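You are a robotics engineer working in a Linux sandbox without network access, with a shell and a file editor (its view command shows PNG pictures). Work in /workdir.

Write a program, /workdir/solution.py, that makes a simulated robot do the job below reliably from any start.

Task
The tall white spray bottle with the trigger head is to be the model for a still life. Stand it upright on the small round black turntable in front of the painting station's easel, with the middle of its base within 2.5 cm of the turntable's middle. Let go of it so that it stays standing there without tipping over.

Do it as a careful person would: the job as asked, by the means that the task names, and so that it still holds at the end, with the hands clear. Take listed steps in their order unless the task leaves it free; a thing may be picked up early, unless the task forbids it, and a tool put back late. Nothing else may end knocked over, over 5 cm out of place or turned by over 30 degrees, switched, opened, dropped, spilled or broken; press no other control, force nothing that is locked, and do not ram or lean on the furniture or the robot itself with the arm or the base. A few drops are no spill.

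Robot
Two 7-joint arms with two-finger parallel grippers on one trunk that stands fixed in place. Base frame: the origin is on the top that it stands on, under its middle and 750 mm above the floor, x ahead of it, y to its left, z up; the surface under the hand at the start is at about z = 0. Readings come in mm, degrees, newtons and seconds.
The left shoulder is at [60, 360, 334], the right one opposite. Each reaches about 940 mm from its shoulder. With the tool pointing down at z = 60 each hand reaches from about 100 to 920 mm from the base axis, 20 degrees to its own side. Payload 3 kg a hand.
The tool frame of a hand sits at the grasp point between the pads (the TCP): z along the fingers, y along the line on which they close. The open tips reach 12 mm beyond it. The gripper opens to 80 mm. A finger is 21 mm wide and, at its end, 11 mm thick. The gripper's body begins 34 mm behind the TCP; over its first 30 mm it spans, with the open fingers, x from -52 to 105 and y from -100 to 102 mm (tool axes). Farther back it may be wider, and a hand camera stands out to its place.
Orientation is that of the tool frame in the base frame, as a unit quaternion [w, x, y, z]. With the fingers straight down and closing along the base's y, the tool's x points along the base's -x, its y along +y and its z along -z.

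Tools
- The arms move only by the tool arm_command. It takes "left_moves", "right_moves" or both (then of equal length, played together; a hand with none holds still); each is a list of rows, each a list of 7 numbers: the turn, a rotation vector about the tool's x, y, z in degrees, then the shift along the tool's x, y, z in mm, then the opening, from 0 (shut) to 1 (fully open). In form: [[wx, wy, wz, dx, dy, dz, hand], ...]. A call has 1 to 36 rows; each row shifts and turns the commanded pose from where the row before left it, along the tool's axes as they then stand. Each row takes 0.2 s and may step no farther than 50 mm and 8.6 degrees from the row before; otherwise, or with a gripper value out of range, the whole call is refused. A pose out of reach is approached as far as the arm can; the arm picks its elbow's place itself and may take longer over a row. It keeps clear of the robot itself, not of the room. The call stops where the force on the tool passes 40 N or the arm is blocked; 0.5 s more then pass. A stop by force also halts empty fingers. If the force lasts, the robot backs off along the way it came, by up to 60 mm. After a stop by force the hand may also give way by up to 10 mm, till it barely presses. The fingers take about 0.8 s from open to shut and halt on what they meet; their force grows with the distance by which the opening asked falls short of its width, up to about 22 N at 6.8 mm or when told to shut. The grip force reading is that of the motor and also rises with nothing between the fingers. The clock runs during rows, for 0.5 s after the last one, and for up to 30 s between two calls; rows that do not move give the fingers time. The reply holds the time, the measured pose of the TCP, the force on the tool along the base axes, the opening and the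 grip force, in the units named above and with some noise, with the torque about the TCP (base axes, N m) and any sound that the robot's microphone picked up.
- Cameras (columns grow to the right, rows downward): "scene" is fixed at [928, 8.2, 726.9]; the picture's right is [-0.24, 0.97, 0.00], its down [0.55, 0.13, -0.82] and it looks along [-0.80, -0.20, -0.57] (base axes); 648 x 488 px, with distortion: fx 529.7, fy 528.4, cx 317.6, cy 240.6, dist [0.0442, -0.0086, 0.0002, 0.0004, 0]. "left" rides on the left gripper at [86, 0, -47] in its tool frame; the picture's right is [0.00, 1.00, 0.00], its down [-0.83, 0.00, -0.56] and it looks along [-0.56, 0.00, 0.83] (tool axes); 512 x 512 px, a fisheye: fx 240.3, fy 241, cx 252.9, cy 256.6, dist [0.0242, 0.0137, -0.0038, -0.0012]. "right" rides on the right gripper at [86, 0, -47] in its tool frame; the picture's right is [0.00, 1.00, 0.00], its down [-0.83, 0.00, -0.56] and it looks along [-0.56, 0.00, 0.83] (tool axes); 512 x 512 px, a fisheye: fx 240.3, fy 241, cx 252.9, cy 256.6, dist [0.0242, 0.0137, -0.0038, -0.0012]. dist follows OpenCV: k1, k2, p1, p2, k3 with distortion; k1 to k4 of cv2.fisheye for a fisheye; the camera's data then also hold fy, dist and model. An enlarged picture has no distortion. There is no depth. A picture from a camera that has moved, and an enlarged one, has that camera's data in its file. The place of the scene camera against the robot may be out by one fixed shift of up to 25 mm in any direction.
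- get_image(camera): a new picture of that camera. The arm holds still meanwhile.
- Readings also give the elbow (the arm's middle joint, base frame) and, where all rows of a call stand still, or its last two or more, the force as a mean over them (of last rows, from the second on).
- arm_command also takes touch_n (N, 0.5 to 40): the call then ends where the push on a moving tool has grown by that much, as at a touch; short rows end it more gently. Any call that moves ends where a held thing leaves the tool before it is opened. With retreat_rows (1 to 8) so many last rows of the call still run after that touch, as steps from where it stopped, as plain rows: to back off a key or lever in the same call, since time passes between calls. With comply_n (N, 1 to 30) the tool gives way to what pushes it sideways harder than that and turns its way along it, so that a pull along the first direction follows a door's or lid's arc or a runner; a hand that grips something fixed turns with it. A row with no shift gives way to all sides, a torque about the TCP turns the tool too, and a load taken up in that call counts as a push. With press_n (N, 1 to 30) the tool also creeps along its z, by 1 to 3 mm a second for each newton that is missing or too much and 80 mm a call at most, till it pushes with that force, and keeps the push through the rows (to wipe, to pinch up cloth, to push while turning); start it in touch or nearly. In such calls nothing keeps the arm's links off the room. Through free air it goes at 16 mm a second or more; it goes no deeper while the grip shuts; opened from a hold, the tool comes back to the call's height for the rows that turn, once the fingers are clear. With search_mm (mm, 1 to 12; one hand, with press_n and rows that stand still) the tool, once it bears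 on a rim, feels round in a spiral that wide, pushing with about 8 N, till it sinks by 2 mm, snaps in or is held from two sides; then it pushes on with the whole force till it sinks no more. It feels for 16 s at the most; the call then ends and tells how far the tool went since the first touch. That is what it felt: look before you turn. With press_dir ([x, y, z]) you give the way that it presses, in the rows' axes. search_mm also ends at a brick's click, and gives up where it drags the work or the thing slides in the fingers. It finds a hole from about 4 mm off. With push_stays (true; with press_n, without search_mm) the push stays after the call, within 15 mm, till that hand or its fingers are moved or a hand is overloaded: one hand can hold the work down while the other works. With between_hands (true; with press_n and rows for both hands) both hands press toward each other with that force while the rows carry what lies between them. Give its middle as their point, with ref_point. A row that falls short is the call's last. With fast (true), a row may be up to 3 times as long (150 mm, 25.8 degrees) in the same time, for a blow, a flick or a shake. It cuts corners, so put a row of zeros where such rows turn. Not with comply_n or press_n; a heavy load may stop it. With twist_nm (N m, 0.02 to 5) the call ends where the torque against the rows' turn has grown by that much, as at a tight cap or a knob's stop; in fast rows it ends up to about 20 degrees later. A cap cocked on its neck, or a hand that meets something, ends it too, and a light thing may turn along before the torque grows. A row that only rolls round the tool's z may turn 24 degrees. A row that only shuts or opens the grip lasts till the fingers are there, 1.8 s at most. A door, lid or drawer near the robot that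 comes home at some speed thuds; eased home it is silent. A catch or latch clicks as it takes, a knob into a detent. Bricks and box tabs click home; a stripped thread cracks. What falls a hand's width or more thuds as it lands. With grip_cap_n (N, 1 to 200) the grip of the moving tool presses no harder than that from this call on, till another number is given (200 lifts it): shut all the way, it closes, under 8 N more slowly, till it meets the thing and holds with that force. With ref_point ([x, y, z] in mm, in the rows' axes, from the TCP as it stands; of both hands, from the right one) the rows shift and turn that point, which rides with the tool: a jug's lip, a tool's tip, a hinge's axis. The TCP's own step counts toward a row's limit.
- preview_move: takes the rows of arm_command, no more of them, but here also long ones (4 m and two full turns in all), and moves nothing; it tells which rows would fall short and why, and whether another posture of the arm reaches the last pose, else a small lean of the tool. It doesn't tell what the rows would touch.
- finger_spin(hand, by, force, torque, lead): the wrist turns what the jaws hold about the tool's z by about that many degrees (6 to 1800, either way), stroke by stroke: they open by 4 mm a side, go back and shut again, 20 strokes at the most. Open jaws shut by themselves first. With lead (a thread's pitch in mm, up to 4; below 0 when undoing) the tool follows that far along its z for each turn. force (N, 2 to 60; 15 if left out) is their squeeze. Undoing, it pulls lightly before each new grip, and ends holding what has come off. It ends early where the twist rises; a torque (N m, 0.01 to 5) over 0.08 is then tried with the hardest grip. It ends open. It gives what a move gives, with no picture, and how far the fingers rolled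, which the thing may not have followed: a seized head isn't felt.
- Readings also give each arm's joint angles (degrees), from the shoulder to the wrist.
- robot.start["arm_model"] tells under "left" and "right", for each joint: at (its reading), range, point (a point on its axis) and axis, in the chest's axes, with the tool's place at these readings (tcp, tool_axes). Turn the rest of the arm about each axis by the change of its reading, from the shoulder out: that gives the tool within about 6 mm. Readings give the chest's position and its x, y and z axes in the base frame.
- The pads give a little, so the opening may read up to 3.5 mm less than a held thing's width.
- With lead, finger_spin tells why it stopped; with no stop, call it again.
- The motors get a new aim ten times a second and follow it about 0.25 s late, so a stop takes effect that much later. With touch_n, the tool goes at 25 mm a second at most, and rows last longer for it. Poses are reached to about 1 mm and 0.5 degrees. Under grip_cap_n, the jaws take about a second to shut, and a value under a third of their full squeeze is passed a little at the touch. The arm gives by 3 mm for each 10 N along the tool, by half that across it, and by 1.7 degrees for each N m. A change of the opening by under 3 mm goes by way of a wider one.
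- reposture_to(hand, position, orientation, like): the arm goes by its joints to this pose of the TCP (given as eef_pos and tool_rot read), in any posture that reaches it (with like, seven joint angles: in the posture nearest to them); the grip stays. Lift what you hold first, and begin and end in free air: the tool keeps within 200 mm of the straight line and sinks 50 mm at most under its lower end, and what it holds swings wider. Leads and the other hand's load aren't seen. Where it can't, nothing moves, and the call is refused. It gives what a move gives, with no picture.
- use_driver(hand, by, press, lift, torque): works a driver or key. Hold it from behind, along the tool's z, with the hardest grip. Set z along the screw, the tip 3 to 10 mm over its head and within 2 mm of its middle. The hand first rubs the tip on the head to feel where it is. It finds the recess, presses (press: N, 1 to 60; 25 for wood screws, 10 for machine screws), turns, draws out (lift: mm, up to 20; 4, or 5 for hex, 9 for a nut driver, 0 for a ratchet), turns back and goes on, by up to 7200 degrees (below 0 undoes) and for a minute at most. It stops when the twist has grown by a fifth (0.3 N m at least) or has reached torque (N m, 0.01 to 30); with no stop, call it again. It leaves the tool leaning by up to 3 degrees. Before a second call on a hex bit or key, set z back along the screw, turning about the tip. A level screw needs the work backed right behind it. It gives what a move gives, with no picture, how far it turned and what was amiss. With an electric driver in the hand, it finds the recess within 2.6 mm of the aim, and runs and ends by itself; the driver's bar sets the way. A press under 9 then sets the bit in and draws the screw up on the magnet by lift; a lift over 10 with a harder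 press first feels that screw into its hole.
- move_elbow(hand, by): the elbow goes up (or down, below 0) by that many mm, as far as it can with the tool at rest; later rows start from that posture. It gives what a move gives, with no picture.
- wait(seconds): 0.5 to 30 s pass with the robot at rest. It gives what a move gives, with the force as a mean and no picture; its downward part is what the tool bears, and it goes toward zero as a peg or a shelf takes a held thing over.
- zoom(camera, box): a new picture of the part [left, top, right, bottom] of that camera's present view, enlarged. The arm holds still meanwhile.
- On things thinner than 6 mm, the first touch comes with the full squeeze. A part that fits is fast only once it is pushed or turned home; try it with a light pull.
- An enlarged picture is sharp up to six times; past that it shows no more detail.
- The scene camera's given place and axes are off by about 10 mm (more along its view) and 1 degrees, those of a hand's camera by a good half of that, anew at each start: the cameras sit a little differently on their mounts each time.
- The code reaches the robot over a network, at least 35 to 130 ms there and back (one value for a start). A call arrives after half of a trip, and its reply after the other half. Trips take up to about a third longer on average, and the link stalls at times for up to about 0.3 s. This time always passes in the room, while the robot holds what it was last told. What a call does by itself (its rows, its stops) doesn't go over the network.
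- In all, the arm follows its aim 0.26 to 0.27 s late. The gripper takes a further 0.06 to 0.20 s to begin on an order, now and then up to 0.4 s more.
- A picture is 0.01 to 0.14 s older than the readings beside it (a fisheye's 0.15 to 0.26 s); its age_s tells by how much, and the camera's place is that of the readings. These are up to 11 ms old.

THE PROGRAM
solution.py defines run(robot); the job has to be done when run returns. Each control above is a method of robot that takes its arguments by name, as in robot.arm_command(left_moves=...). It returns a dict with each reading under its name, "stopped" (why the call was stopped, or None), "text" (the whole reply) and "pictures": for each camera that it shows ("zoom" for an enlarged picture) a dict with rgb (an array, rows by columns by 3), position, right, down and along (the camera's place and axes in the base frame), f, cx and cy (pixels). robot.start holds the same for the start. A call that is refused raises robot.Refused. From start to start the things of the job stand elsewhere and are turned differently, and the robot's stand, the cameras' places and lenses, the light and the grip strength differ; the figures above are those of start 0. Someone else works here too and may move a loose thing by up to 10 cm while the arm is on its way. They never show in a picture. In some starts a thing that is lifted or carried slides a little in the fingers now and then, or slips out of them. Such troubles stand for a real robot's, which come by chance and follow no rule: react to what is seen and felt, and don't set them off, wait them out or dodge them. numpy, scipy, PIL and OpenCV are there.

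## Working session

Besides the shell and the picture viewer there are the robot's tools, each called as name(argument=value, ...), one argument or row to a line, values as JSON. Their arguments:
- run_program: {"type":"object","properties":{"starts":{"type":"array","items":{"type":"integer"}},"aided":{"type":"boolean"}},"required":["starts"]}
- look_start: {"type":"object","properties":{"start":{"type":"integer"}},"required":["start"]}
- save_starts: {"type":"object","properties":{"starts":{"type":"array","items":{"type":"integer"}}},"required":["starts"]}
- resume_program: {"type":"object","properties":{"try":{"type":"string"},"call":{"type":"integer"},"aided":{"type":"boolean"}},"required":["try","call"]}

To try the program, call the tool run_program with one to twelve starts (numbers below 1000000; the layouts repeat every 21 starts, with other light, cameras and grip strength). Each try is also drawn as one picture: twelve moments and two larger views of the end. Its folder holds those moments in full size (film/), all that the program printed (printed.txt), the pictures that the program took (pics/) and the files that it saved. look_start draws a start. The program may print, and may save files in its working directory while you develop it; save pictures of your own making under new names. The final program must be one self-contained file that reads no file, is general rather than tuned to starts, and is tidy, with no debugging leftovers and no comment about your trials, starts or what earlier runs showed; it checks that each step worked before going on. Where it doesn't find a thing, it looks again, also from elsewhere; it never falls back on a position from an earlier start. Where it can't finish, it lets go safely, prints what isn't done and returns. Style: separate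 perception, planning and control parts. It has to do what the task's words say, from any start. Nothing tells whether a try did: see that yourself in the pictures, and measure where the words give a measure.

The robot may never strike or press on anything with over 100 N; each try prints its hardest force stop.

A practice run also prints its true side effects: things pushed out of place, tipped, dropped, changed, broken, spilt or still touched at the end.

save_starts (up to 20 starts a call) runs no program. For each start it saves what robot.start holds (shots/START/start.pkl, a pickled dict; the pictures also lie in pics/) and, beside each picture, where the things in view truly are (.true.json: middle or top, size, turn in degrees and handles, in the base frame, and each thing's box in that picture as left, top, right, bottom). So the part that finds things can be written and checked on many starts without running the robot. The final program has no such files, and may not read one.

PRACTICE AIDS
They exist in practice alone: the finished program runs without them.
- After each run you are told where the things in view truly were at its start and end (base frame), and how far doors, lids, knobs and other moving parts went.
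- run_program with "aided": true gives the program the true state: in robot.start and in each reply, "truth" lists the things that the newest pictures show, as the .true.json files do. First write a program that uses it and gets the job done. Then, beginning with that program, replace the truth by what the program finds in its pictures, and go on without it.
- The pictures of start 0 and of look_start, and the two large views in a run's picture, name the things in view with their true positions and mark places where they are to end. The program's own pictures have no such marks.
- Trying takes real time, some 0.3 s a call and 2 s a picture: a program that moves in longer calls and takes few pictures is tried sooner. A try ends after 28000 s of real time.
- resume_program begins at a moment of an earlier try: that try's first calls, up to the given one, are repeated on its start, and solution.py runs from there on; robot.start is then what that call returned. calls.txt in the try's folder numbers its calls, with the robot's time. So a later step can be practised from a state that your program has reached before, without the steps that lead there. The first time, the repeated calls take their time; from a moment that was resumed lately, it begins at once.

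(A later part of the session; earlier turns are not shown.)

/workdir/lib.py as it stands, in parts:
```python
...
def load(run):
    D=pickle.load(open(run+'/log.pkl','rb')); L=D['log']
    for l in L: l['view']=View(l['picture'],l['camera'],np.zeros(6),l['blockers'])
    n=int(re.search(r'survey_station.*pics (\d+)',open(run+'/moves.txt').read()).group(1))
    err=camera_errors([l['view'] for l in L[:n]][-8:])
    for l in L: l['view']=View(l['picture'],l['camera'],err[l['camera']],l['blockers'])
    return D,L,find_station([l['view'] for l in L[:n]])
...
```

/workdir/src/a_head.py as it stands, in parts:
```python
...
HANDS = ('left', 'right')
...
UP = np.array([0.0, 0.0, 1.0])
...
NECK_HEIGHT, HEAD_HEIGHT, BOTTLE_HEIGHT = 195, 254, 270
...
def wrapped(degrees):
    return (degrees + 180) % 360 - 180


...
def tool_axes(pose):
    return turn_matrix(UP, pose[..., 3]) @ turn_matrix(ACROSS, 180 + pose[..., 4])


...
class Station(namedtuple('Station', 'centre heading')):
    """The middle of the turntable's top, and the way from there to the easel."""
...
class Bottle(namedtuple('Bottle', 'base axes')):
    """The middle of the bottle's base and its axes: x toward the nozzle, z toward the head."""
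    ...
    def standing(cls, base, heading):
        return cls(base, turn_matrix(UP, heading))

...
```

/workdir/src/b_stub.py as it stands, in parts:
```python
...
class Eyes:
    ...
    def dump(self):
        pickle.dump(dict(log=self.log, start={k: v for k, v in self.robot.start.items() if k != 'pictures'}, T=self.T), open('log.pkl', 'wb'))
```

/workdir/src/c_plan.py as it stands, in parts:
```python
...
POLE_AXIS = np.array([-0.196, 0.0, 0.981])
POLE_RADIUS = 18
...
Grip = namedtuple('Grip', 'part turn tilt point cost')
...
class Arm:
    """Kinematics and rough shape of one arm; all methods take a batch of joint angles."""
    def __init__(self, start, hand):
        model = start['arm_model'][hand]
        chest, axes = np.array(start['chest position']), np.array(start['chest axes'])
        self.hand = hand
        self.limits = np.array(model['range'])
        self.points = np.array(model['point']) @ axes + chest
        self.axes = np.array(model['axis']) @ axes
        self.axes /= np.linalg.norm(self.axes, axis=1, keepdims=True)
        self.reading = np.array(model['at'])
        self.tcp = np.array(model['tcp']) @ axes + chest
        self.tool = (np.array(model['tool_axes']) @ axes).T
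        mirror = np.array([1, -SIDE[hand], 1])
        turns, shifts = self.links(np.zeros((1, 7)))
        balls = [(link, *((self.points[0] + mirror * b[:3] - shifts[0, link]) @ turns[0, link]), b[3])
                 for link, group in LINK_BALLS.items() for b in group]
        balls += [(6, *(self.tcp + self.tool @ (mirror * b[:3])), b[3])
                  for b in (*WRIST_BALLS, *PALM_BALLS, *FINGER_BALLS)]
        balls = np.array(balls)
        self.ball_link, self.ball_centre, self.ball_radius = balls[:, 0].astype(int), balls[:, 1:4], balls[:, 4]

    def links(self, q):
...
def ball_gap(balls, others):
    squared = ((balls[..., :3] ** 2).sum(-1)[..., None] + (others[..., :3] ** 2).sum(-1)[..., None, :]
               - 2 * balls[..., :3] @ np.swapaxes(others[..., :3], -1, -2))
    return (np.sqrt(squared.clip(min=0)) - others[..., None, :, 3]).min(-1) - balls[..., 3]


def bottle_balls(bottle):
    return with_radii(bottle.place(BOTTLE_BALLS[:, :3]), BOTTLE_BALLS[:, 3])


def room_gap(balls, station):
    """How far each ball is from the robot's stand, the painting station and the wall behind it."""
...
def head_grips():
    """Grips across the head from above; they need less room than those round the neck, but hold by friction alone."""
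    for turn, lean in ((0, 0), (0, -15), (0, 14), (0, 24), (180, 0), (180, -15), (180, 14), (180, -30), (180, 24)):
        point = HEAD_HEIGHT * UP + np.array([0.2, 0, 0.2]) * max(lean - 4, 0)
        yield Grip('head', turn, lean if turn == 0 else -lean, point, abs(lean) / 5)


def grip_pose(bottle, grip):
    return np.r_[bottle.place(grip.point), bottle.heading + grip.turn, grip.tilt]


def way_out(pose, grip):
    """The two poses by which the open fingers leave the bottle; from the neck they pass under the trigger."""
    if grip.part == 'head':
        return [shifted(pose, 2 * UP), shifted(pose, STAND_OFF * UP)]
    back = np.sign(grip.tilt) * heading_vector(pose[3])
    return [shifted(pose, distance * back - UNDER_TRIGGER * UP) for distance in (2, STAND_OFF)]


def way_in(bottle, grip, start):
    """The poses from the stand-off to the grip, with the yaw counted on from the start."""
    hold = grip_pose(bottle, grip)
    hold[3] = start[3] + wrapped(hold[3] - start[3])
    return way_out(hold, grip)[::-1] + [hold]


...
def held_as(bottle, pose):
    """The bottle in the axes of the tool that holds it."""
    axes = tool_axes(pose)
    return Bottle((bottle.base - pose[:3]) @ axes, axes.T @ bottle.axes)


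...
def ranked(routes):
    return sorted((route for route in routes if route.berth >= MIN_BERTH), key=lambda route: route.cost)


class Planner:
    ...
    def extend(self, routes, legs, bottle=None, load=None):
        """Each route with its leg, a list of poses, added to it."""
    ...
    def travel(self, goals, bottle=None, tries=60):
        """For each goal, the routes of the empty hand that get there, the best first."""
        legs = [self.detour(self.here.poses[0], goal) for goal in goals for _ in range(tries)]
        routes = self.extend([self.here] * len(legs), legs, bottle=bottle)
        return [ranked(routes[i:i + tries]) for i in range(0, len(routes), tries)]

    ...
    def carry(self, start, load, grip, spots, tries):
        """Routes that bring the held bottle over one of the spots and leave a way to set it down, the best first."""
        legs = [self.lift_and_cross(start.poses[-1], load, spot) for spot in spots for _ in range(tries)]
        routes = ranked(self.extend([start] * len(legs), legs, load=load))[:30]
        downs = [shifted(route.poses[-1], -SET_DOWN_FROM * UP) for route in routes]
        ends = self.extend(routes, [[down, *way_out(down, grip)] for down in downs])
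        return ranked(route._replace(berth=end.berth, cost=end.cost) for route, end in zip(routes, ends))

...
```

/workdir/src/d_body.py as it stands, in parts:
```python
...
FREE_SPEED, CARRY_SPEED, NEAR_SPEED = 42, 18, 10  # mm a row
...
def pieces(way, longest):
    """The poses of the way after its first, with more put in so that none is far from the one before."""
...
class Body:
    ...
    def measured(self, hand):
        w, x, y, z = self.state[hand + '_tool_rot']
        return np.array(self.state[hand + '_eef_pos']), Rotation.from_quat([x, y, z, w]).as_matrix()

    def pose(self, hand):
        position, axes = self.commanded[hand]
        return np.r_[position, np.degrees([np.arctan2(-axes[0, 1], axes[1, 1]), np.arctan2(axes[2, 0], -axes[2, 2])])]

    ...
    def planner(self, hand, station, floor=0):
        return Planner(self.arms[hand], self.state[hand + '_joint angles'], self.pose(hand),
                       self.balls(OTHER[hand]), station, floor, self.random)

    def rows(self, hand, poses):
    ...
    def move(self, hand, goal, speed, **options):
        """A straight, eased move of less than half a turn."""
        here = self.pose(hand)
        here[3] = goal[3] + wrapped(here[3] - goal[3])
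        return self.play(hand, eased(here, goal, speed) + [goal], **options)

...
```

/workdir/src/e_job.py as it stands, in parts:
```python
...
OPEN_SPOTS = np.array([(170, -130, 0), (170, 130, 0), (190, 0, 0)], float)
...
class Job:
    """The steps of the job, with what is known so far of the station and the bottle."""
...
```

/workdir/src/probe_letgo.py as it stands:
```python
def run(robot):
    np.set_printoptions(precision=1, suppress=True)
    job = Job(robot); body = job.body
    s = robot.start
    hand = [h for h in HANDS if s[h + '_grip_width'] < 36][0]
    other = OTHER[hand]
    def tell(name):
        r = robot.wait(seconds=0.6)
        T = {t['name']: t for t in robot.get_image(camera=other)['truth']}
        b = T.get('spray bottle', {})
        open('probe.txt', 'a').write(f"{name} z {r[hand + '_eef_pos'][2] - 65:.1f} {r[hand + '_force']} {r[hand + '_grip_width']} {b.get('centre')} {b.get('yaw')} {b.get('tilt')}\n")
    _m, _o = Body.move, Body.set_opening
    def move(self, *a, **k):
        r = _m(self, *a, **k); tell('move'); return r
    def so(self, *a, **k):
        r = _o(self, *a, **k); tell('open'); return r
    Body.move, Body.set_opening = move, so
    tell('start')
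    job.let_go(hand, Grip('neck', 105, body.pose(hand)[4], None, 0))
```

```bash
cd /workdir && cat lib.py | head -30; grep -v '^    ' runs/032_start119/moves.txt | cut -c1-200; tail -3 runs/032_start119/moves.txt | cut -c1-200;  tail -4 runs/032_start119/calls.txt; sed -n '/^plan/,/^deliver/p' runs/014_start56/moves.txt | head -32 | cut -c1-170; grep '^14 ' tmp/mc1.txt tmp/mc2.txt
```

```text
import sys,time,pickle,glob,re
exec(''.join(open(f'/workdir/src/{n}.py').read() for n in ('a_head','b_see','c_plan','d_body','e_job')))
np.set_printoptions(precision=1,suppress=True,linewidth=200)
def load(run):
    D=pickle.load(open(run+'/log.pkl','rb')); L=D['log']
    for l in L: l['view']=View(l['picture'],l['camera'],np.zeros(6),l['blockers'])
    n=int(re.search(r'survey_station.*pics (\d+)',open(run+'/moves.txt').read()).group(1))
    err=camera_errors([l['view'] for l in L[:n]][-8:])
    for l in L: l['view']=View(l['picture'],l['camera'],err[l['camera']],l['blockers'])
    return D,L,find_station([l['view'] for l in L[:n]])
def patch_picture(l,b,size=300):
    v=l['view']; p=Patch(v,b,20); h,w=p.seen.shape; x,y=p.corner
    rgb=l['picture']['rgb'][y:y+h*p.stride,x:x+w*p.stride]
    g=lambda a:np.dstack([(255*a).clip(0,255).astype(np.uint8)]*3)
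    m=g(p.model(b)); m[~p.open]=(120,0,0)
    out=np.vstack([cv2.resize(i,(size,size),interpolation=cv2.INTER_NEAREST) for i in (rgb,g(p.seen*6),m)])
    cv2.putText(out,f"{l['camera']} {np.dot(*p.compare(b,3)):.2f} w{p.weight:.1f}",(5,size+20),0,0.6,(255,255,0),2)
    return out
survey_station -> None None (Station(centre=array([386.8, 119. ,  66. ]), heading=-15.0), {'left': array([ 5.9, -0.1, 16.4, -0.6,  0.2, -0.8]), 'right': array([ 1.8,  0.9, -2.2, -0.1,  0.7, -0.7])}) p
locate_bottle -> None B[-106.5  -83.8    0. ] 91 [96. 95.] pics 6 cpu 6
    69.9 r [ 270. -330.  540.   65.  -10.] err [-0.2  0.  -0.3] [0.2, -1.0, -0.4] 79.8 [ -7. -62.   2. 136.  12. 102. -68.] 
survey_station -> None None (Station(centre=array([386.8, 119. ,  66. ]), heading=-15.0), {'left': array([ 5.9, -0.1, 16.4, -0.6,  0.2, -0.8]), 'right': array([ 1.8,  0.9, -2.2, -0.1,  0.7, -0.7])}) p
locate_bottle -> None B[-106.5  -83.8    0. ] 91 [96. 95.] pics 6 cpu 6
41 63.5 s arm_command
42 66.0 s arm_command
43 68.4 s arm_command
44 69.9 s arm_command
plan -> right head turn 0 tilt -15 cost 60 B[-109.6  -82.1    0. ] 89  pics 6 cpu 11
    82.7 r [ 239. -171.  540.   75.  -17.] err [0.6 1.6 0.6] [0.5, -0.6, 0.3] 66.3 [ 22. -62.   8. 139.  20.  91. -46.] 
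bottle_stays -> True B[-109.6  -82.1    0. ] 89 [93. 94.] pics 8 cpu 0
    85.1 r [207. -13. 539.  85. -25.] err [-1.1  1.6 -0.2] [-0.2, 0.1, -0.2] 66.3 [ 27. -51.  22. 134.  34.  76. -43.] 
bottle_stays -> True B[-109.6  -82.1    0. ] 89 [96. 97.] pics 10 cpu 0
    87.6 r [ 49. -55. 499.  87. -20.] err [-1.  -1.3  0.8] [0.2, 0.7, -0.7] 66.3 [ 37. -73.  27. 144.  38.  88. -32.] 
bottle_stays -> True B[-109.6  -82.1    0. ] 89 [95. 96.] pics 12 cpu 0
    90.0 r [-110.  -97.  458.   89.  -15.] err [ 0.2 -0.3  1.3] [0.2, -0.2, -0.5] 66.3 [ 48. -86.  38. 143.  46. 100. -16.] 
bottle_stays -> True B[-109.6  -82.1    0. ] 89 [96.] pics 14 cpu 0
    92.2 r [-110.  -82.  339.   89.  -15.] err [-0.8 -2.4  1.6] [-0.1, -0.5, 0.4] 66.3 [ 63. -83.  51. 159.  54.  81. -10.] 
bottle_stays -> True B[-109.6  -82.1    0. ] 89 [96.] pics 16 cpu 0
    94.0 r [-110.  -83.  339.   89.  -15.] err [-0.5 -1.9  1.6] [0.1, 0.4, 0.1] 66.3 [ 62. -83.  51. 159.  54.  81. -10.] 
bottle_stays -> True B[-109.9  -82.6    0. ] 89 [97.] pics 18 cpu 0
    96.4 r [-110.  -83.  298.   89.  -15.] err [-0.4  0.1  0.3] [0.6, -0.5, 0.2] 66.3 [ 64. -83.  58. 163.  60.  77. -10.] 
bottle_stays -> True B[-109.9  -82.6    0. ] 89 [96.] pics 20 cpu 0
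    98.9 r [-110.  -83.  256.   89.  -15.] err [-0.3  0.  -0.1] [-0.1, 0.5, -0.4] 66.3 [ 66. -82.  65. 166.  67.  73. -10.] 
bottle_stays -> True B[-109.9  -82.6    0. ] 89 [95.] pics 22 cpu 0
    101.3 r [-110.  -83.  254.   89.  -15.] err [-0.1  0.3 -0.1] [-0.3, 0.2, 0.4] 34.1 [ 66. -82.  66. 166.  67.  72. -10.] 
take -> True B[-109.9  -82.6    0. ] 89  pics 22 cpu 2
    106.2 r [-110.  -83.  289.   89.  -15.] err [-1.1  0.7 -0.8] [-0.6, -0.1, -8.0] 23.9 [ 65. -83.  60. 164.  61.  76. -10.] 
    108.8 r [ -60. -113.  314.   69.  -15.] err [-0.4  0.3 -1.1] [0.6, -0.7, -8.3] 23.9 [ 69. -87.  50. 168.  47.  80.  10.] 
    111.7 r [  15. -113.  314.   41.  -15.] err [ 1.  -0.8 -1.2] [0.3, 0.4, -8.0] 23.9 [ 60. -88.  46. 170.  40.  81.  26.] 
    114.7 r [  90. -113.  314.   14.  -15.] err [-0.6 -0.3 -0.3] [-0.3, 0.4, -8.1] 23.9 [ 44. -84.  46. 169.  36.  81.  38.] 
    118.7 r [ 170. -130.  289.  -28.  -15.] err [ 0.7 -0.1 -0.3] [0.5, -0.3, -8.5] 23.9 [ 21. -80.  52. 167.  38.  80.  61.] 
bring -> True B[-109.9  -82.6    0. ] 89  pics 22 cpu 2
    121.3 r [ 170. -130.  244.  -28.  -15.] err [ 1.4  0.2 10.1] [-0.3, -0.5, -5.4] 23.9 [ 23. -78.  58. 170.  43.  76.  62.] stopped in row 10 (right hand): the force on
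    122.5 r [ 171. -130.  209.  -28.  -15.] err [-0.9  0.1 44.8] [0.5, -0.1, -6.1] 23.9 [ 23. -78.  58. 170.  43.  76.  62.] stopped in row 3 (right hand): the force on t
set_down -> None B[-109.9  -82.6    0. ] 89  pics 22 cpu 0
    124.6 r [ 170. -130.  256.  -28.  -15.] err [0.  0.2 0.7] [0.4, 0.2, 0.7] 33.7 [ 23. -78.  57. 170.  43.  76.  62.] 
    128.8 r [ 170. -130.  339.  -28.  -15.] err [-0.9 -1.   0.6] [-0.6, -0.6, -0.9] 66.0 [ 18. -80.  45. 161.  32.  86.  60.] 
deliver -> None B[ 170.2 -129.6    0. ] -28  pics 22 cpu 2
plan -> left neck turn 105 tilt 90 cost 21 B[ 168.8 -128.6    0. ] -28  pics 26 cpu 7
tmp/mc1.txt:14 [ -76. -150.] 96 right head 0 0 cost 26 rise 39 14
tmp/mc1.txt:14 [ -96. -163.] 86 right head 0 14 cost 17 rise 35 14
tmp/mc1.txt:14 [-113. -154.] 59 right head 0 14 cost 18 rise 35 13
tmp/mc1.txt:14 [ -92. -125.] 80 right head 0 0 cost 20 rise 37 13
tmp/mc1.txt:14 [-103. -158.] 104 right head 180 -14 cost 23 rise 46 14
tmp/mc2.txt:14 [ -47. -109.] 97 left neck 75 -84 cost 45 rise 138 30
tmp/mc2.txt:14 [ -77. -153.] 117 right head 180 -14 cost 27 rise 35 17
tmp/mc2.txt:14 [-106. -118.] 89 right head 0 0 cost 27 rise 41 14
tmp/mc2.txt:14 [-103. -167.] 92 right head 0 14 cost 19 rise 37 11
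```

View /workdir/runs/014_start56/film.png

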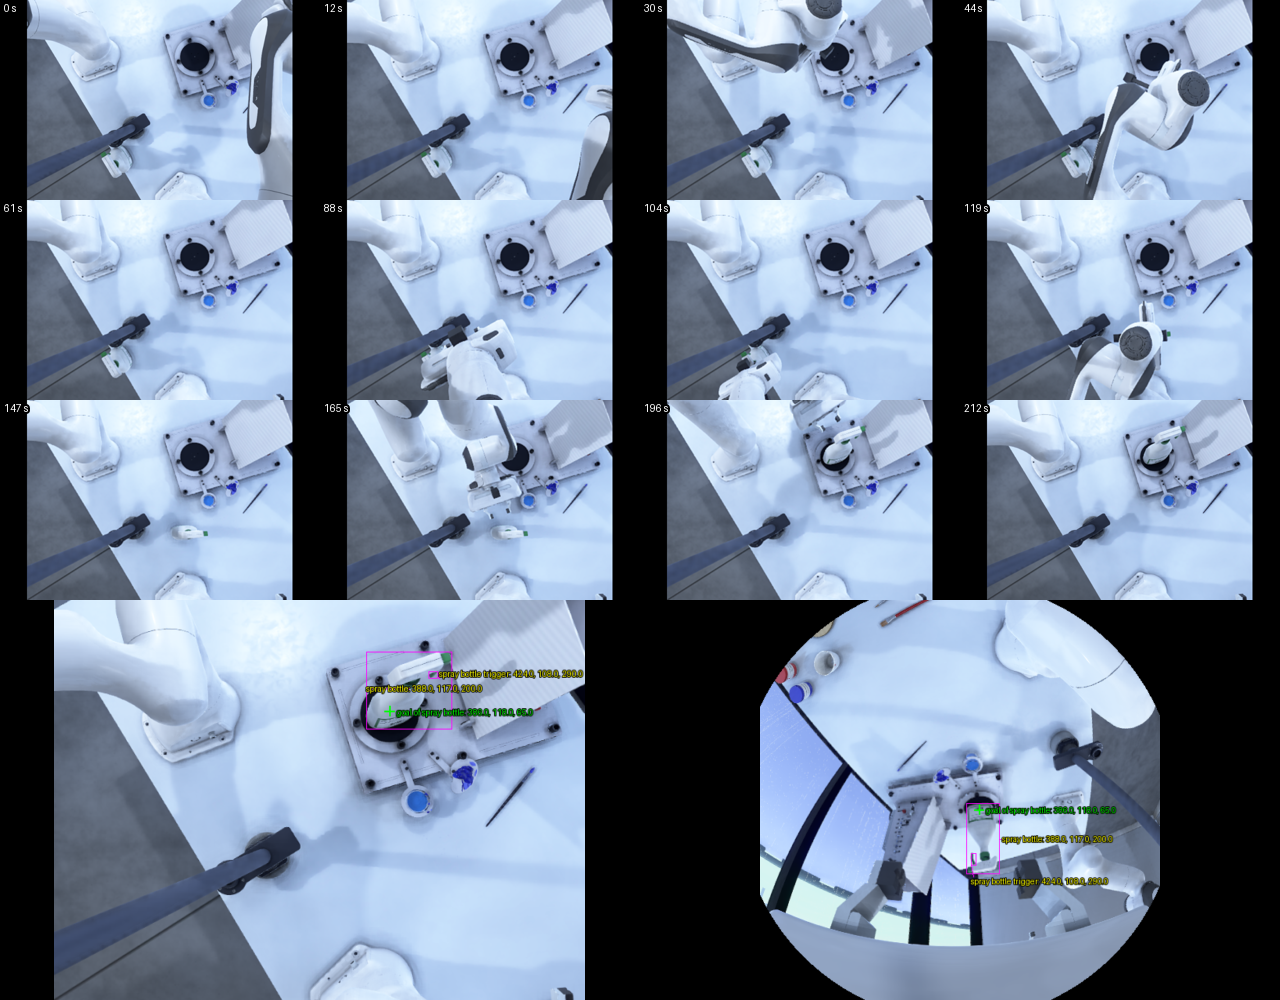

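```bash
cd /workdir && cat > dbg14.py <<'EOF'
exec(open('lib.py').read())
def job_from(run, b=None, st=None):
    D=pickle.load(open(run+'/log.pkl','rb'))
    class Fake:
        Refused=KeyError
        start=dict(D['start'])
    j=Job(Fake()); s=dict(D['log'][0]['state'])
    txt=open(run+'/moves.txt').read().split('survey_station')[0].strip().split('\n')
    for h in HANDS:
        l=[x for x in txt if re.match(r'\s+[\d.]+ '+h[0]+' ',x)][-1]
        s[h+'_joint angles']=[float(v) for v in re.findall(r'\[([^\]]*)\]',l)[-1].split()]
    j.body.state=s; j.body.commanded={h:j.body.measured(h) for h in HANDS}; j.body.in_reach=lambda *a:True
    j.station=st; j.bottle=b
    return j
def why(pl,q,pose,bottle=None,load=None):
    balls=pl.arm.balls(q[None])[0]; links=pl.arm.ball_link; mv=balls[links>=2]; c=mv[:,:3]
    pole=np.linalg.norm(np.cross(c,POLE_AXIS),axis=-1)-POLE_RADIUS-mv[:,3]
    lim=4*np.minimum(q-pl.arm.limits[:,0],pl.arm.limits[:,1]-q)
    return f'pole {pole.min():.0f}@{links[links>=2][pole.argmin()]}/{pole.argmin()} self {ball_gap(balls[links==6],balls[links<=2]).min():.0f} lim {lim.min():.0f}@{lim.argmin()} q {q.round()}'
if __name__=='__main__':
    b=Bottle.standing(np.array([-106.5,-83.8,0]),91); j=job_from('runs/032_start119',b,Station(np.array([386.8,119,66]),-15.))
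    print([j.body.state[h+'_joint angles'] for h in HANDS], j.body.arms['right'].limits)
    print('bottle room', room_gap(bottle_balls(b),j.station).min())
    for hand in HANDS:
        pl=j.body.planner(hand,j.station); grips=list(head_grips())
        offs=[way_out(grip_pose(b,g),g)[-1] for g in grips]
        for g,routes in zip(grips,pl.travel(offs,b,400)):
            if not routes: continue
            r=routes[:12]; ins=pl.extend(r,[way_in(b,g,x.poses[-1])[1:] for x in r]); ok=ranked(ins)
            print(hand,g.turn,g.tilt,'travel',len(routes),f'cost {routes[0].cost:.0f}','inserted',len(ok),why(pl,ins[0].joints,ins[0].poses[-1]))
            if ok:
                print('    carry',[(round(c.cost),round(c.berth)) for c in pl.carry(ok[0],held_as(b,ok[0].poses[-1]),g,OPEN_SPOTS,266)[:3]], 'berth',round(ok[0].berth))
EOF
python dbg14.py
```

```text
[[11.0, -63.0, -5.0, 137.0, 4.0, 100.0, -56.0], [-7.0, -62.0, 2.0, 136.0, 12.0, 102.0, -68.0]] [[-164.  164.]
 [ -99.   99.]
 [-164.  164.]
 [   6.  174.]
 [-164.  164.]
 [ -33.  179.]
 [-209.  119.]]
bottle room -0.1963446837533951
```

```bash
cd /workdir && cat > dbg14b.py <<'EOF'
exec(open('dbg14.py').read().split("if __name__")[0])
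b=Bottle.standing(np.array([-106.5,-83.8,0]),91); j=job_from('runs/032_start119',b,Station(np.array([386.8,119,66]),-15.))
MIN_BERTH=-40
pl=j.body.planner('right',j.station)
grips=list(head_grips())+[Grip('head',0,l,HEAD_HEIGHT*UP,0) for l in (-8,-22,-30)]+[Grip('head',180,l,HEAD_HEIGHT*UP,0) for l in (8,22)]
offs=[way_out(grip_pose(b,g),g)[-1] for g in grips]
for g,routes in zip(grips,pl.travel(offs,b,300)):
    if not routes: print(g.turn,g.tilt,'none'); continue
    routes.sort(key=lambda r:-r.berth); r=routes[0]
    ins=pl.extend([r],[way_in(b,g,r.poses[-1])[1:]])[0]
    print(g.turn,g.tilt,'best berths',[round(x.berth) for x in routes[:4]],'| at stand-off',why(pl,r.joints,r.poses[-1]),'| hold',why(pl,ins.joints,ins.poses[-1]))
EOF
python dbg14b.py
```

```text
0 0 best berths [-6, -6, -6, -6] | at stand-off pole -6@6/16 self 107 lim 3@1 q [ 33. -98.  52. 148.  61. 116. -30.] | hold pole -14@6/16 self 101 lim -23@1 q [  40. -105.   65.  156.   73.  113.  -28.]
0 -15 best berths [-2, -6, -31] | at stand-off pole 25@6/16 self 94 lim -2@1 q [  49. -100.   53.  158.   64.   99.  -22.] | hold pole 20@6/16 self 102 lim -20@1 q [  57. -104.   69.  166.   78.   95.  -19.]
0 14 none
0 24 none
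180 0 best berths [-22, -26, -26, -27] | at stand-off pole -14@6/17 self 153 lim 55@6 q [  54.  -73.   51.  151.   48.   92. -195.] | hold pole 2@6/17 self 145 lim 50@6 q [  56.  -73.   63.  159.   59.   84. -196.]
180 15 best berths [-15, -16, -16, -16] | at stand-off pole -15@6/17 self 148 lim 52@3 q [  72.  -73.   47.  161.   46.   72. -186.] | hold pole 0@6/17 self 137 lim 22@3 q [  74.  -68.   59.  169.   58.   60. -187.]
180 -14 none
180 30 best berths [-3, -3, -3, -3] | at stand-off pole -3@6/17 self 138 lim 19@3 q [  80.  -82.   51.  169.   52.   59. -183.] | hold pole 8@6/17 self 115 lim -7@3 q [  84.  -75.   67.  176.   69.   46. -184.]
180 -24 none
0 -8 best berths [-6, -15, -17, -22] | at stand-off pole 10@6/16 self 99 lim -6@1 q [  40. -101.   52.  153.   63.  109.  -26.] | hold pole 4@6/16 self 99 lim -31@1 q [  48. -107.   67.  161.   77.  106.  -24.]
0 -22 best berths [-32] | at stand-off pole 33@6/19 self 91 lim -32@1 q [  51. -107.   54.  161.   69.   97.  -21.] | hold pole 36@6/19 self 93 lim -46@1 q [  56. -110.   62.  166.   76.   96.  -19.]
0 -30 none
180 8 best berths [-21, -21, -21, -22] | at stand-off pole -16@6/17 self 154 lim 67@3 q [  70.  -67.   45.  157.   42.   76. -185.] | hold pole 0@6/17 self 148 lim 35@3 q [  71.  -63.   56.  165.   52.   63. -187.]
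180 22 best berths [-11, -11, -11, -11] | at stand-off pole -11@6/17 self 142 lim 38@3 q [  72.  -81.   50.  164.   52.   69. -187.] | hold pole 2@6/17 self 124 lim 9@3 q [  76.  -76.   65.  172.   66.   58. -188.]
```

```bash
cd /workdir && cat > src/probe_limit.py <<'EOF'

def run(robot):
    global MIN_BERTH
    np.set_printoptions(precision=0, suppress=True, linewidth=200)
    out = open('probe.txt', 'a')
    def tell(*a): out.write(' '.join(map(str, a)) + '\n'); out.flush()
    job = Job(robot); body = job.body
    job.station = Station(np.array([386.8, 119, 66]), -15.); b = Bottle.standing(np.array([-109, -81, 0.]), 90)
    MIN_BERTH = -40
    pl = body.planner('right', job.station)
    g = Grip('head', 0, -15, HEAD_HEIGHT * UP, 0)
    here = body.pose('right'); off = way_out(grip_pose(b, g), g)[-1]
    way = [here, np.array([200, -130, 540, 75, -20.]), np.array([-100, -125, 470, 90, -15.]), off, way_in(b, g, off)[-1]]
    tell(robot.preview_move(**body.rows('right', pieces(way, 40)))['text'][:600])
    r = pl.here; body.opening['right'] = 66
    for p in pieces(way, 100):
        r = pl.extend([r._replace(berth=35)], [[p]])[0]
        ok = body.move('right', p, FREE_SPEED)
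        tell(p, ok, 'model', r.joints, 'real', np.array(body.state['right_joint angles']), 'err', body.measured('right')[0] - p[:3], body.state['stopped'])
        if not ok: break
EOF
cat src/a_head.py src/b_see.py src/c_plan.py src/d_body.py src/e_job.py src/probe_limit.py > solution.py; sed -i 's/^        chest, axes = np.array(start\[.chest position.\])/&/' solution.py; python - <<'EOF'
import pickle
D=pickle.load(open('/workdir/runs/032_start119/log.pkl','rb'))
s=open('/workdir/solution.py').read()
s=s.replace("    job = Job(robot); body = job.body\n","    robot.start.setdefault('arm_model', %r)\n    job = Job(robot); body = job.body\n"%D['start']['arm_model'])
open('/workdir/solution.py','w').write(s)
EOF
```

```text
(no output)
```

resume_program(
  try="032_start119",
  call=44,
  aided=true,
)

```text
start 119: the program ran to its end; ended at 87 s after 11 calls; force stops 0; side effects: none; picture: runs/033_start119/film.png
truly, at the start (base frame, mm): spray bottle middle [-109.0, -79.0, 135.0], turned -90.0 degrees; turntable top [386.0, 118.0, 65.0], turned -90.0 degrees; canvas panel middle [577.0, 71.0, 220.0], turned -105.0 degrees; white jog knob middle [605.0, -25.0, 118.0], turned to -0.0 degrees (shut -90.0, open 90.0); red start button middle [632.0, -40.0, 111.0], slid to -0.0 (shut 0.0, open 3.0); painting station middle [494.0, 42.0, 182.0], turned -105.0 degrees; paint brush middle [527.0, -177.0, 3.0], turned 18.0 degrees; rinse glass middle [335.0, -74.0, 29.0], turned -105.0 degrees; black turntable middle [386.0, 118.0, 63.0], turned to -0.0 degrees (shut 0.0, open 360.0)
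truly, at the end (base frame, mm): spray bottle middle [-109.0, -79.0, 135.0], turned -90.0 degrees; turntable top [386.0, 118.0, 65.0], turned -90.0 degrees
truly, parts that move: white jog knob turns from -90 (shut) to 90 (open) degrees: -0 at the start, -0 to -0 on the way, -0 at the end; red start button slides from 0 (shut) to 3 (open) mm: -0 at the start, -0 to -0 on the way, -0 at the end; black turntable turns from 0 (shut) to 360 (open) degrees: -0 at the start, -0 to -0 on the way, -0 at the end
```

```bash
cd /workdir && cp tmp/final_027.py solution.py; cat $(ls -d runs/* | tail -1)/probe.txt
```

```text
every row is in reach
[ 247. -264.  539.   68.  -13.] True model [ -4. -67.   7. 138.  20. 103. -64.] real [ -4. -67.   8. 138.  20. 103. -64.] err [-1.  0.  0.] None
[ 223. -197.  540.   72.  -17.] True model [ -1. -70.  13. 139.  28. 102. -59.] real [ -1. -70.  13. 139.  28. 102. -59.] err [-1. -1.  1.] None
[ 200. -130.  540.   75.  -20.] True model [  1. -71.  20. 138.  37. 100. -55.] real [  1. -71.  19. 138.  37. 100. -55.] err [-0. -1.  2.] None
[ 125. -129.  522.   79.  -19.] True model [  7. -81.  20. 142.  39. 106. -52.] real [  6. -81.  20. 141.  39. 107. -52.] err [ 0. -0.  3.] None
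[  50. -128.  505.   82.  -18.] True model [ 12. -91.  22. 143.  42. 113. -47.] real [ 12. -91.  21. 143.  42. 113. -47.] err [-0.  0.  2.] None
[ -25. -126.  488.   86.  -16.] True model [ 17. -98.  24. 143.  47. 120. -41.] real [ 34. -91.  26. 144.  41. 108. -31.] err [0. 1. 2.] None
[-100. -125.  470.   90.  -15.] True model [  21. -104.   28.  141.   54.  126.  -35.] real [ 52. -86.  33. 144.  42. 101. -15.] err [-1.  1.  3.] None
[-104. -103.  404.   90.  -15.] True model [  22. -111.   32.  146.   60.  125.  -34.] real [ 60. -84.  41. 153.  45.  89. -11.] err [0. 1. 2.] None
[-109.  -81.  339.   90.  -15.] True model [  24. -117.   38.  151.   67.  125.  -32.] real [ 61. -83.  51. 159.  54.  81. -12.] err [0. 1. 2.] None
[-109.  -81.  254.   90.  -15.] True model [  31. -131.   54.  160.   82.  127.  -26.] real [ 65. -82.  65. 166.  67.  73. -12.] err [-0.  2.  3.] None
```

```bash
cd /workdir && cat > fit_null.py <<'EOF'
exec(open('lib.py').read())
import os
if not os.path.exists('tmp/segs.pkl'):
    segs=[]
    for run in sorted(glob.glob('runs/0*/log.pkl')):
        run=os.path.dirname(run)
        if int(run[5:8])<14: continue
        st=pickle.load(open(run+'/log.pkl','rb'))['start']; last={}
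        for l in open(run+'/moves.txt'):
            m=re.match(r'\s+([\d.]+) ([lr]) ',l)
            if not m: continue
            n=[np.array([float(v) for v in g.replace(',',' ').split()]) for g in re.findall(r'\[([^\]]*)\]',l)[:4]]
            h='left' if m.group(2)=='l' else 'right'; p=n[0].copy()
            if 'stopped' in l: last.pop(h,None); continue
            if h in last: segs.append((Arm(st,h),last[h][0],last[h][1],p,n[3],run))
            last[h]=(p,n[3])
        if '119' in run: a119=Arm(st,'right')
    P=[[270,-330,540,65,-10],[247,-264,539,68,-13],[223,-197,540,72,-17],[200,-130,540,75,-20],[125,-129,522,79,-19],[50,-128,505,82,-18],[-25,-126,488,86,-16],[-100,-125,470,90,-15],[-104,-103,404,90,-15],[-109,-81,339,90,-15],[-109,-81,254,90,-15]]
    Q=[[-7,-62,2,136,12,102,-68],[-4,-67,8,138,20,103,-64],[-1,-70,13,139,28,102,-59],[1,-71,19,138,37,100,-55],[6,-81,20,141,39,107,-52],[12,-91,21,143,42,113,-47],[34,-91,26,144,41,108,-31],[52,-86,33,144,42,101,-15],[60,-84,41,153,45,89,-11],[61,-83,51,159,54,81,-12],[65,-82,65,166,67,73,-12]]
    for i in range(10): segs.append((a119,np.array(P[i],float),np.array(Q[i],float),np.array(P[i+1],float),np.array(Q[i+1],float),'probe'))
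    pickle.dump(segs,open('tmp/segs.pkl','wb'))
segs=pickle.load(open('tmp/segs.pkl','rb'))
def step(self,q,poses,soft,gain):
    goal = tool_axes(poses)
    for _ in range(2):
        turns, shifts = self.links(q)
        axes = (turns @ self.axes[..., None])[..., 0]
        points = (turns @ self.points[..., None])[..., 0] + shifts
        tcp = turns[:, 6] @ self.tcp + shifts[:, 6]
        turn_left = 0.5 * np.cross(turns[:, 6] @ self.tool, goal, axis=1).sum(2)
        error = np.concatenate([(poses[:, :3] - tcp) / 1000, turn_left], 1)
        J = np.concatenate([np.cross(axes, tcp[:, None] - points) / 1000, axes], 2)
        Jt=J.transpose(0,2,1); gram = Jt @ J + 1e-5 * np.eye(6)
        push=np.radians(gain*(q.clip(self.limits[:,0]+soft,self.limits[:,1]-soft)-q))[...,None]*(_==0)
        q = q + np.degrees(push+J @ np.linalg.solve(gram, error[..., None]-Jt@push))[..., 0].clip(-25, 25)
    return q
def sim(s,soft,gain):
    arm,a,q,b,qb,run=s; a=a.copy(); a[3]=b[3]+wrapped(a[3]-b[3]); d=b-a
    n=max(int(np.ceil(max(np.linalg.norm(d[:3]),3*np.abs(d[3:]).max())/25)),1); q=q[None]
    for i in range(n): q=step(arm,q,(a+d*(i+1)/n)[None],soft,gain)
    return q[0]
if __name__=='__main__':
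    def margin(s): return min(np.minimum(q-s[0].limits[:,0],s[0].limits[:,1]-q)[[0,1,2,4,5,6]].min() for q in (s[2],s[4]))
    near=[s for s in segs if margin(s)<32]; print(len(segs),len(near))
    e0=np.array([np.abs(sim(s,0,0)-s[4]).max() for s in near])
    for s,e in sorted(zip(near,e0),key=lambda t:-t[1])[:14]: print(s[5][5:],round(e),s[2].round(),s[4].round(),(s[4]-sim(s,0,0)).round())
    for soft in (14,17,20,24):
        for gain in (0.5,1,2,3):
            e=np.array([np.abs(sim(s,soft,gain)-s[4]).max() for s in near]); print(soft,gain,np.sqrt((e**2).mean()).round(2),e.max().round(),end=' | ')
        print()
    print(np.sqrt((e0**2).mean()),e0.max())
EOF
python fit_null.py
```

```text
2510 342
 17 [ 12. -91.  21. 143.  42. 113. -47.] [ 34. -91.  26. 144.  41. 108. -31.] [ 17.   7.   2.   1.  -6. -12.  10.]
 14 [ 34. -91.  26. 144.  41. 108. -31.] [ 52. -86.  33. 144.  42. 101. -15.] [ 14.   9.   1.   1.  -7. -11.  10.]
014_start56 11 [ 48. -86.  38. 143.  46. 100. -16.] [ 63. -83.  51. 159.  54.  81. -10.] [  9.  10.  -2.   1.  -7. -11.   6.]
 6 [ 52. -86.  33. 144.  42. 101. -15.] [ 60. -84.  41. 153.  45.  89. -11.] [ 6.  6. -1.  1. -5. -6.  5.]
026_start19 6 [-15.   1.  36. 145.  88.  90.  34.] [ -8.  12.  52. 135. 136.  55.  17.] [-6.  1.  6. -0. -0. -1. -1.]
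014_start42 6 [ 31. -17.  24. 108.   6.  86.  44.] [ 30. -80.  33. 144.  35. 110. 110.] [-6. -3.  1. -1.  3.  3. -4.]
014_start56 5 [ 65. -83.  60. 164.  61.  76. -10.] [ 69. -87.  50. 168.  47.  80.  10.] [ 5.  5. -1.  1. -4. -5.  4.]
015_start46 4 [  50.    5.   -9.  137.  116.   64. -145.] [  57.   12.  -10.  127.  133.   53. -149.] [ 3.  0. -4.  0. -1.  0.  1.]
015_start48 4 [-14. -13.  28. 155.  80. 105.  34.] [ -4.  11.  48. 135. 134.  57.  19.] [-4.  0.  4. -0. -1. -0. -0.]
014_start44 4 [-91. -10. 134. 144. 146.  70.  22.] [-103.   15.  132.  139.   59.   72.   55.] [-4. -0.  4. -0.  1.  1. -0.]
014_start44 4 [-111.   14.  133.  155.   83.   82.   35.] [-93. -15. 142. 130. 150.  60.  26.] [ 4. -1. -3.  0.  1.  0.  0.]
024_start81 3 [-87. -19. 134. 150.  67. 109.  10.] [-88.   9. 132. 155.  60. 100.  30.] [-3. -0.  3.  0.  0. -0. -1.]
014_start56 3 [ 69. -87.  50. 168.  47.  80.  10.] [ 60. -88.  46. 170.  40.  81.  26.] [ 3.  2. -2.  1. -2. -2.  2.]
014_start44 3 [-93. -21. 141. 131. 152.  66.  26.] [-91. -11. 134. 144. 146.  70.  22.] [ 3. -0. -3. -0.  0. -0.  0.]
14 0.5 1.53 14.0 | 14 1 1.39 11.0 | 14 2 1.28 6.0 | 14 3 1.34 6.0 | 
17 0.5 1.45 13.0 | 17 1 1.34 9.0 | 17 2 1.46 6.0 | 17 3 1.78 9.0 | 
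20 0.5 1.43 12.0 | 20 1 1.46 7.0 | 20 2 1.97 10.0 | 20 3 2.57 13.0 | 
24 0.5 1.5 11.0 | 24 1 1.89 9.0 | 24 2 2.99 15.0 | 24 3 3.94 19.0 | 
1.7344239921153919 16.963481584317254
```

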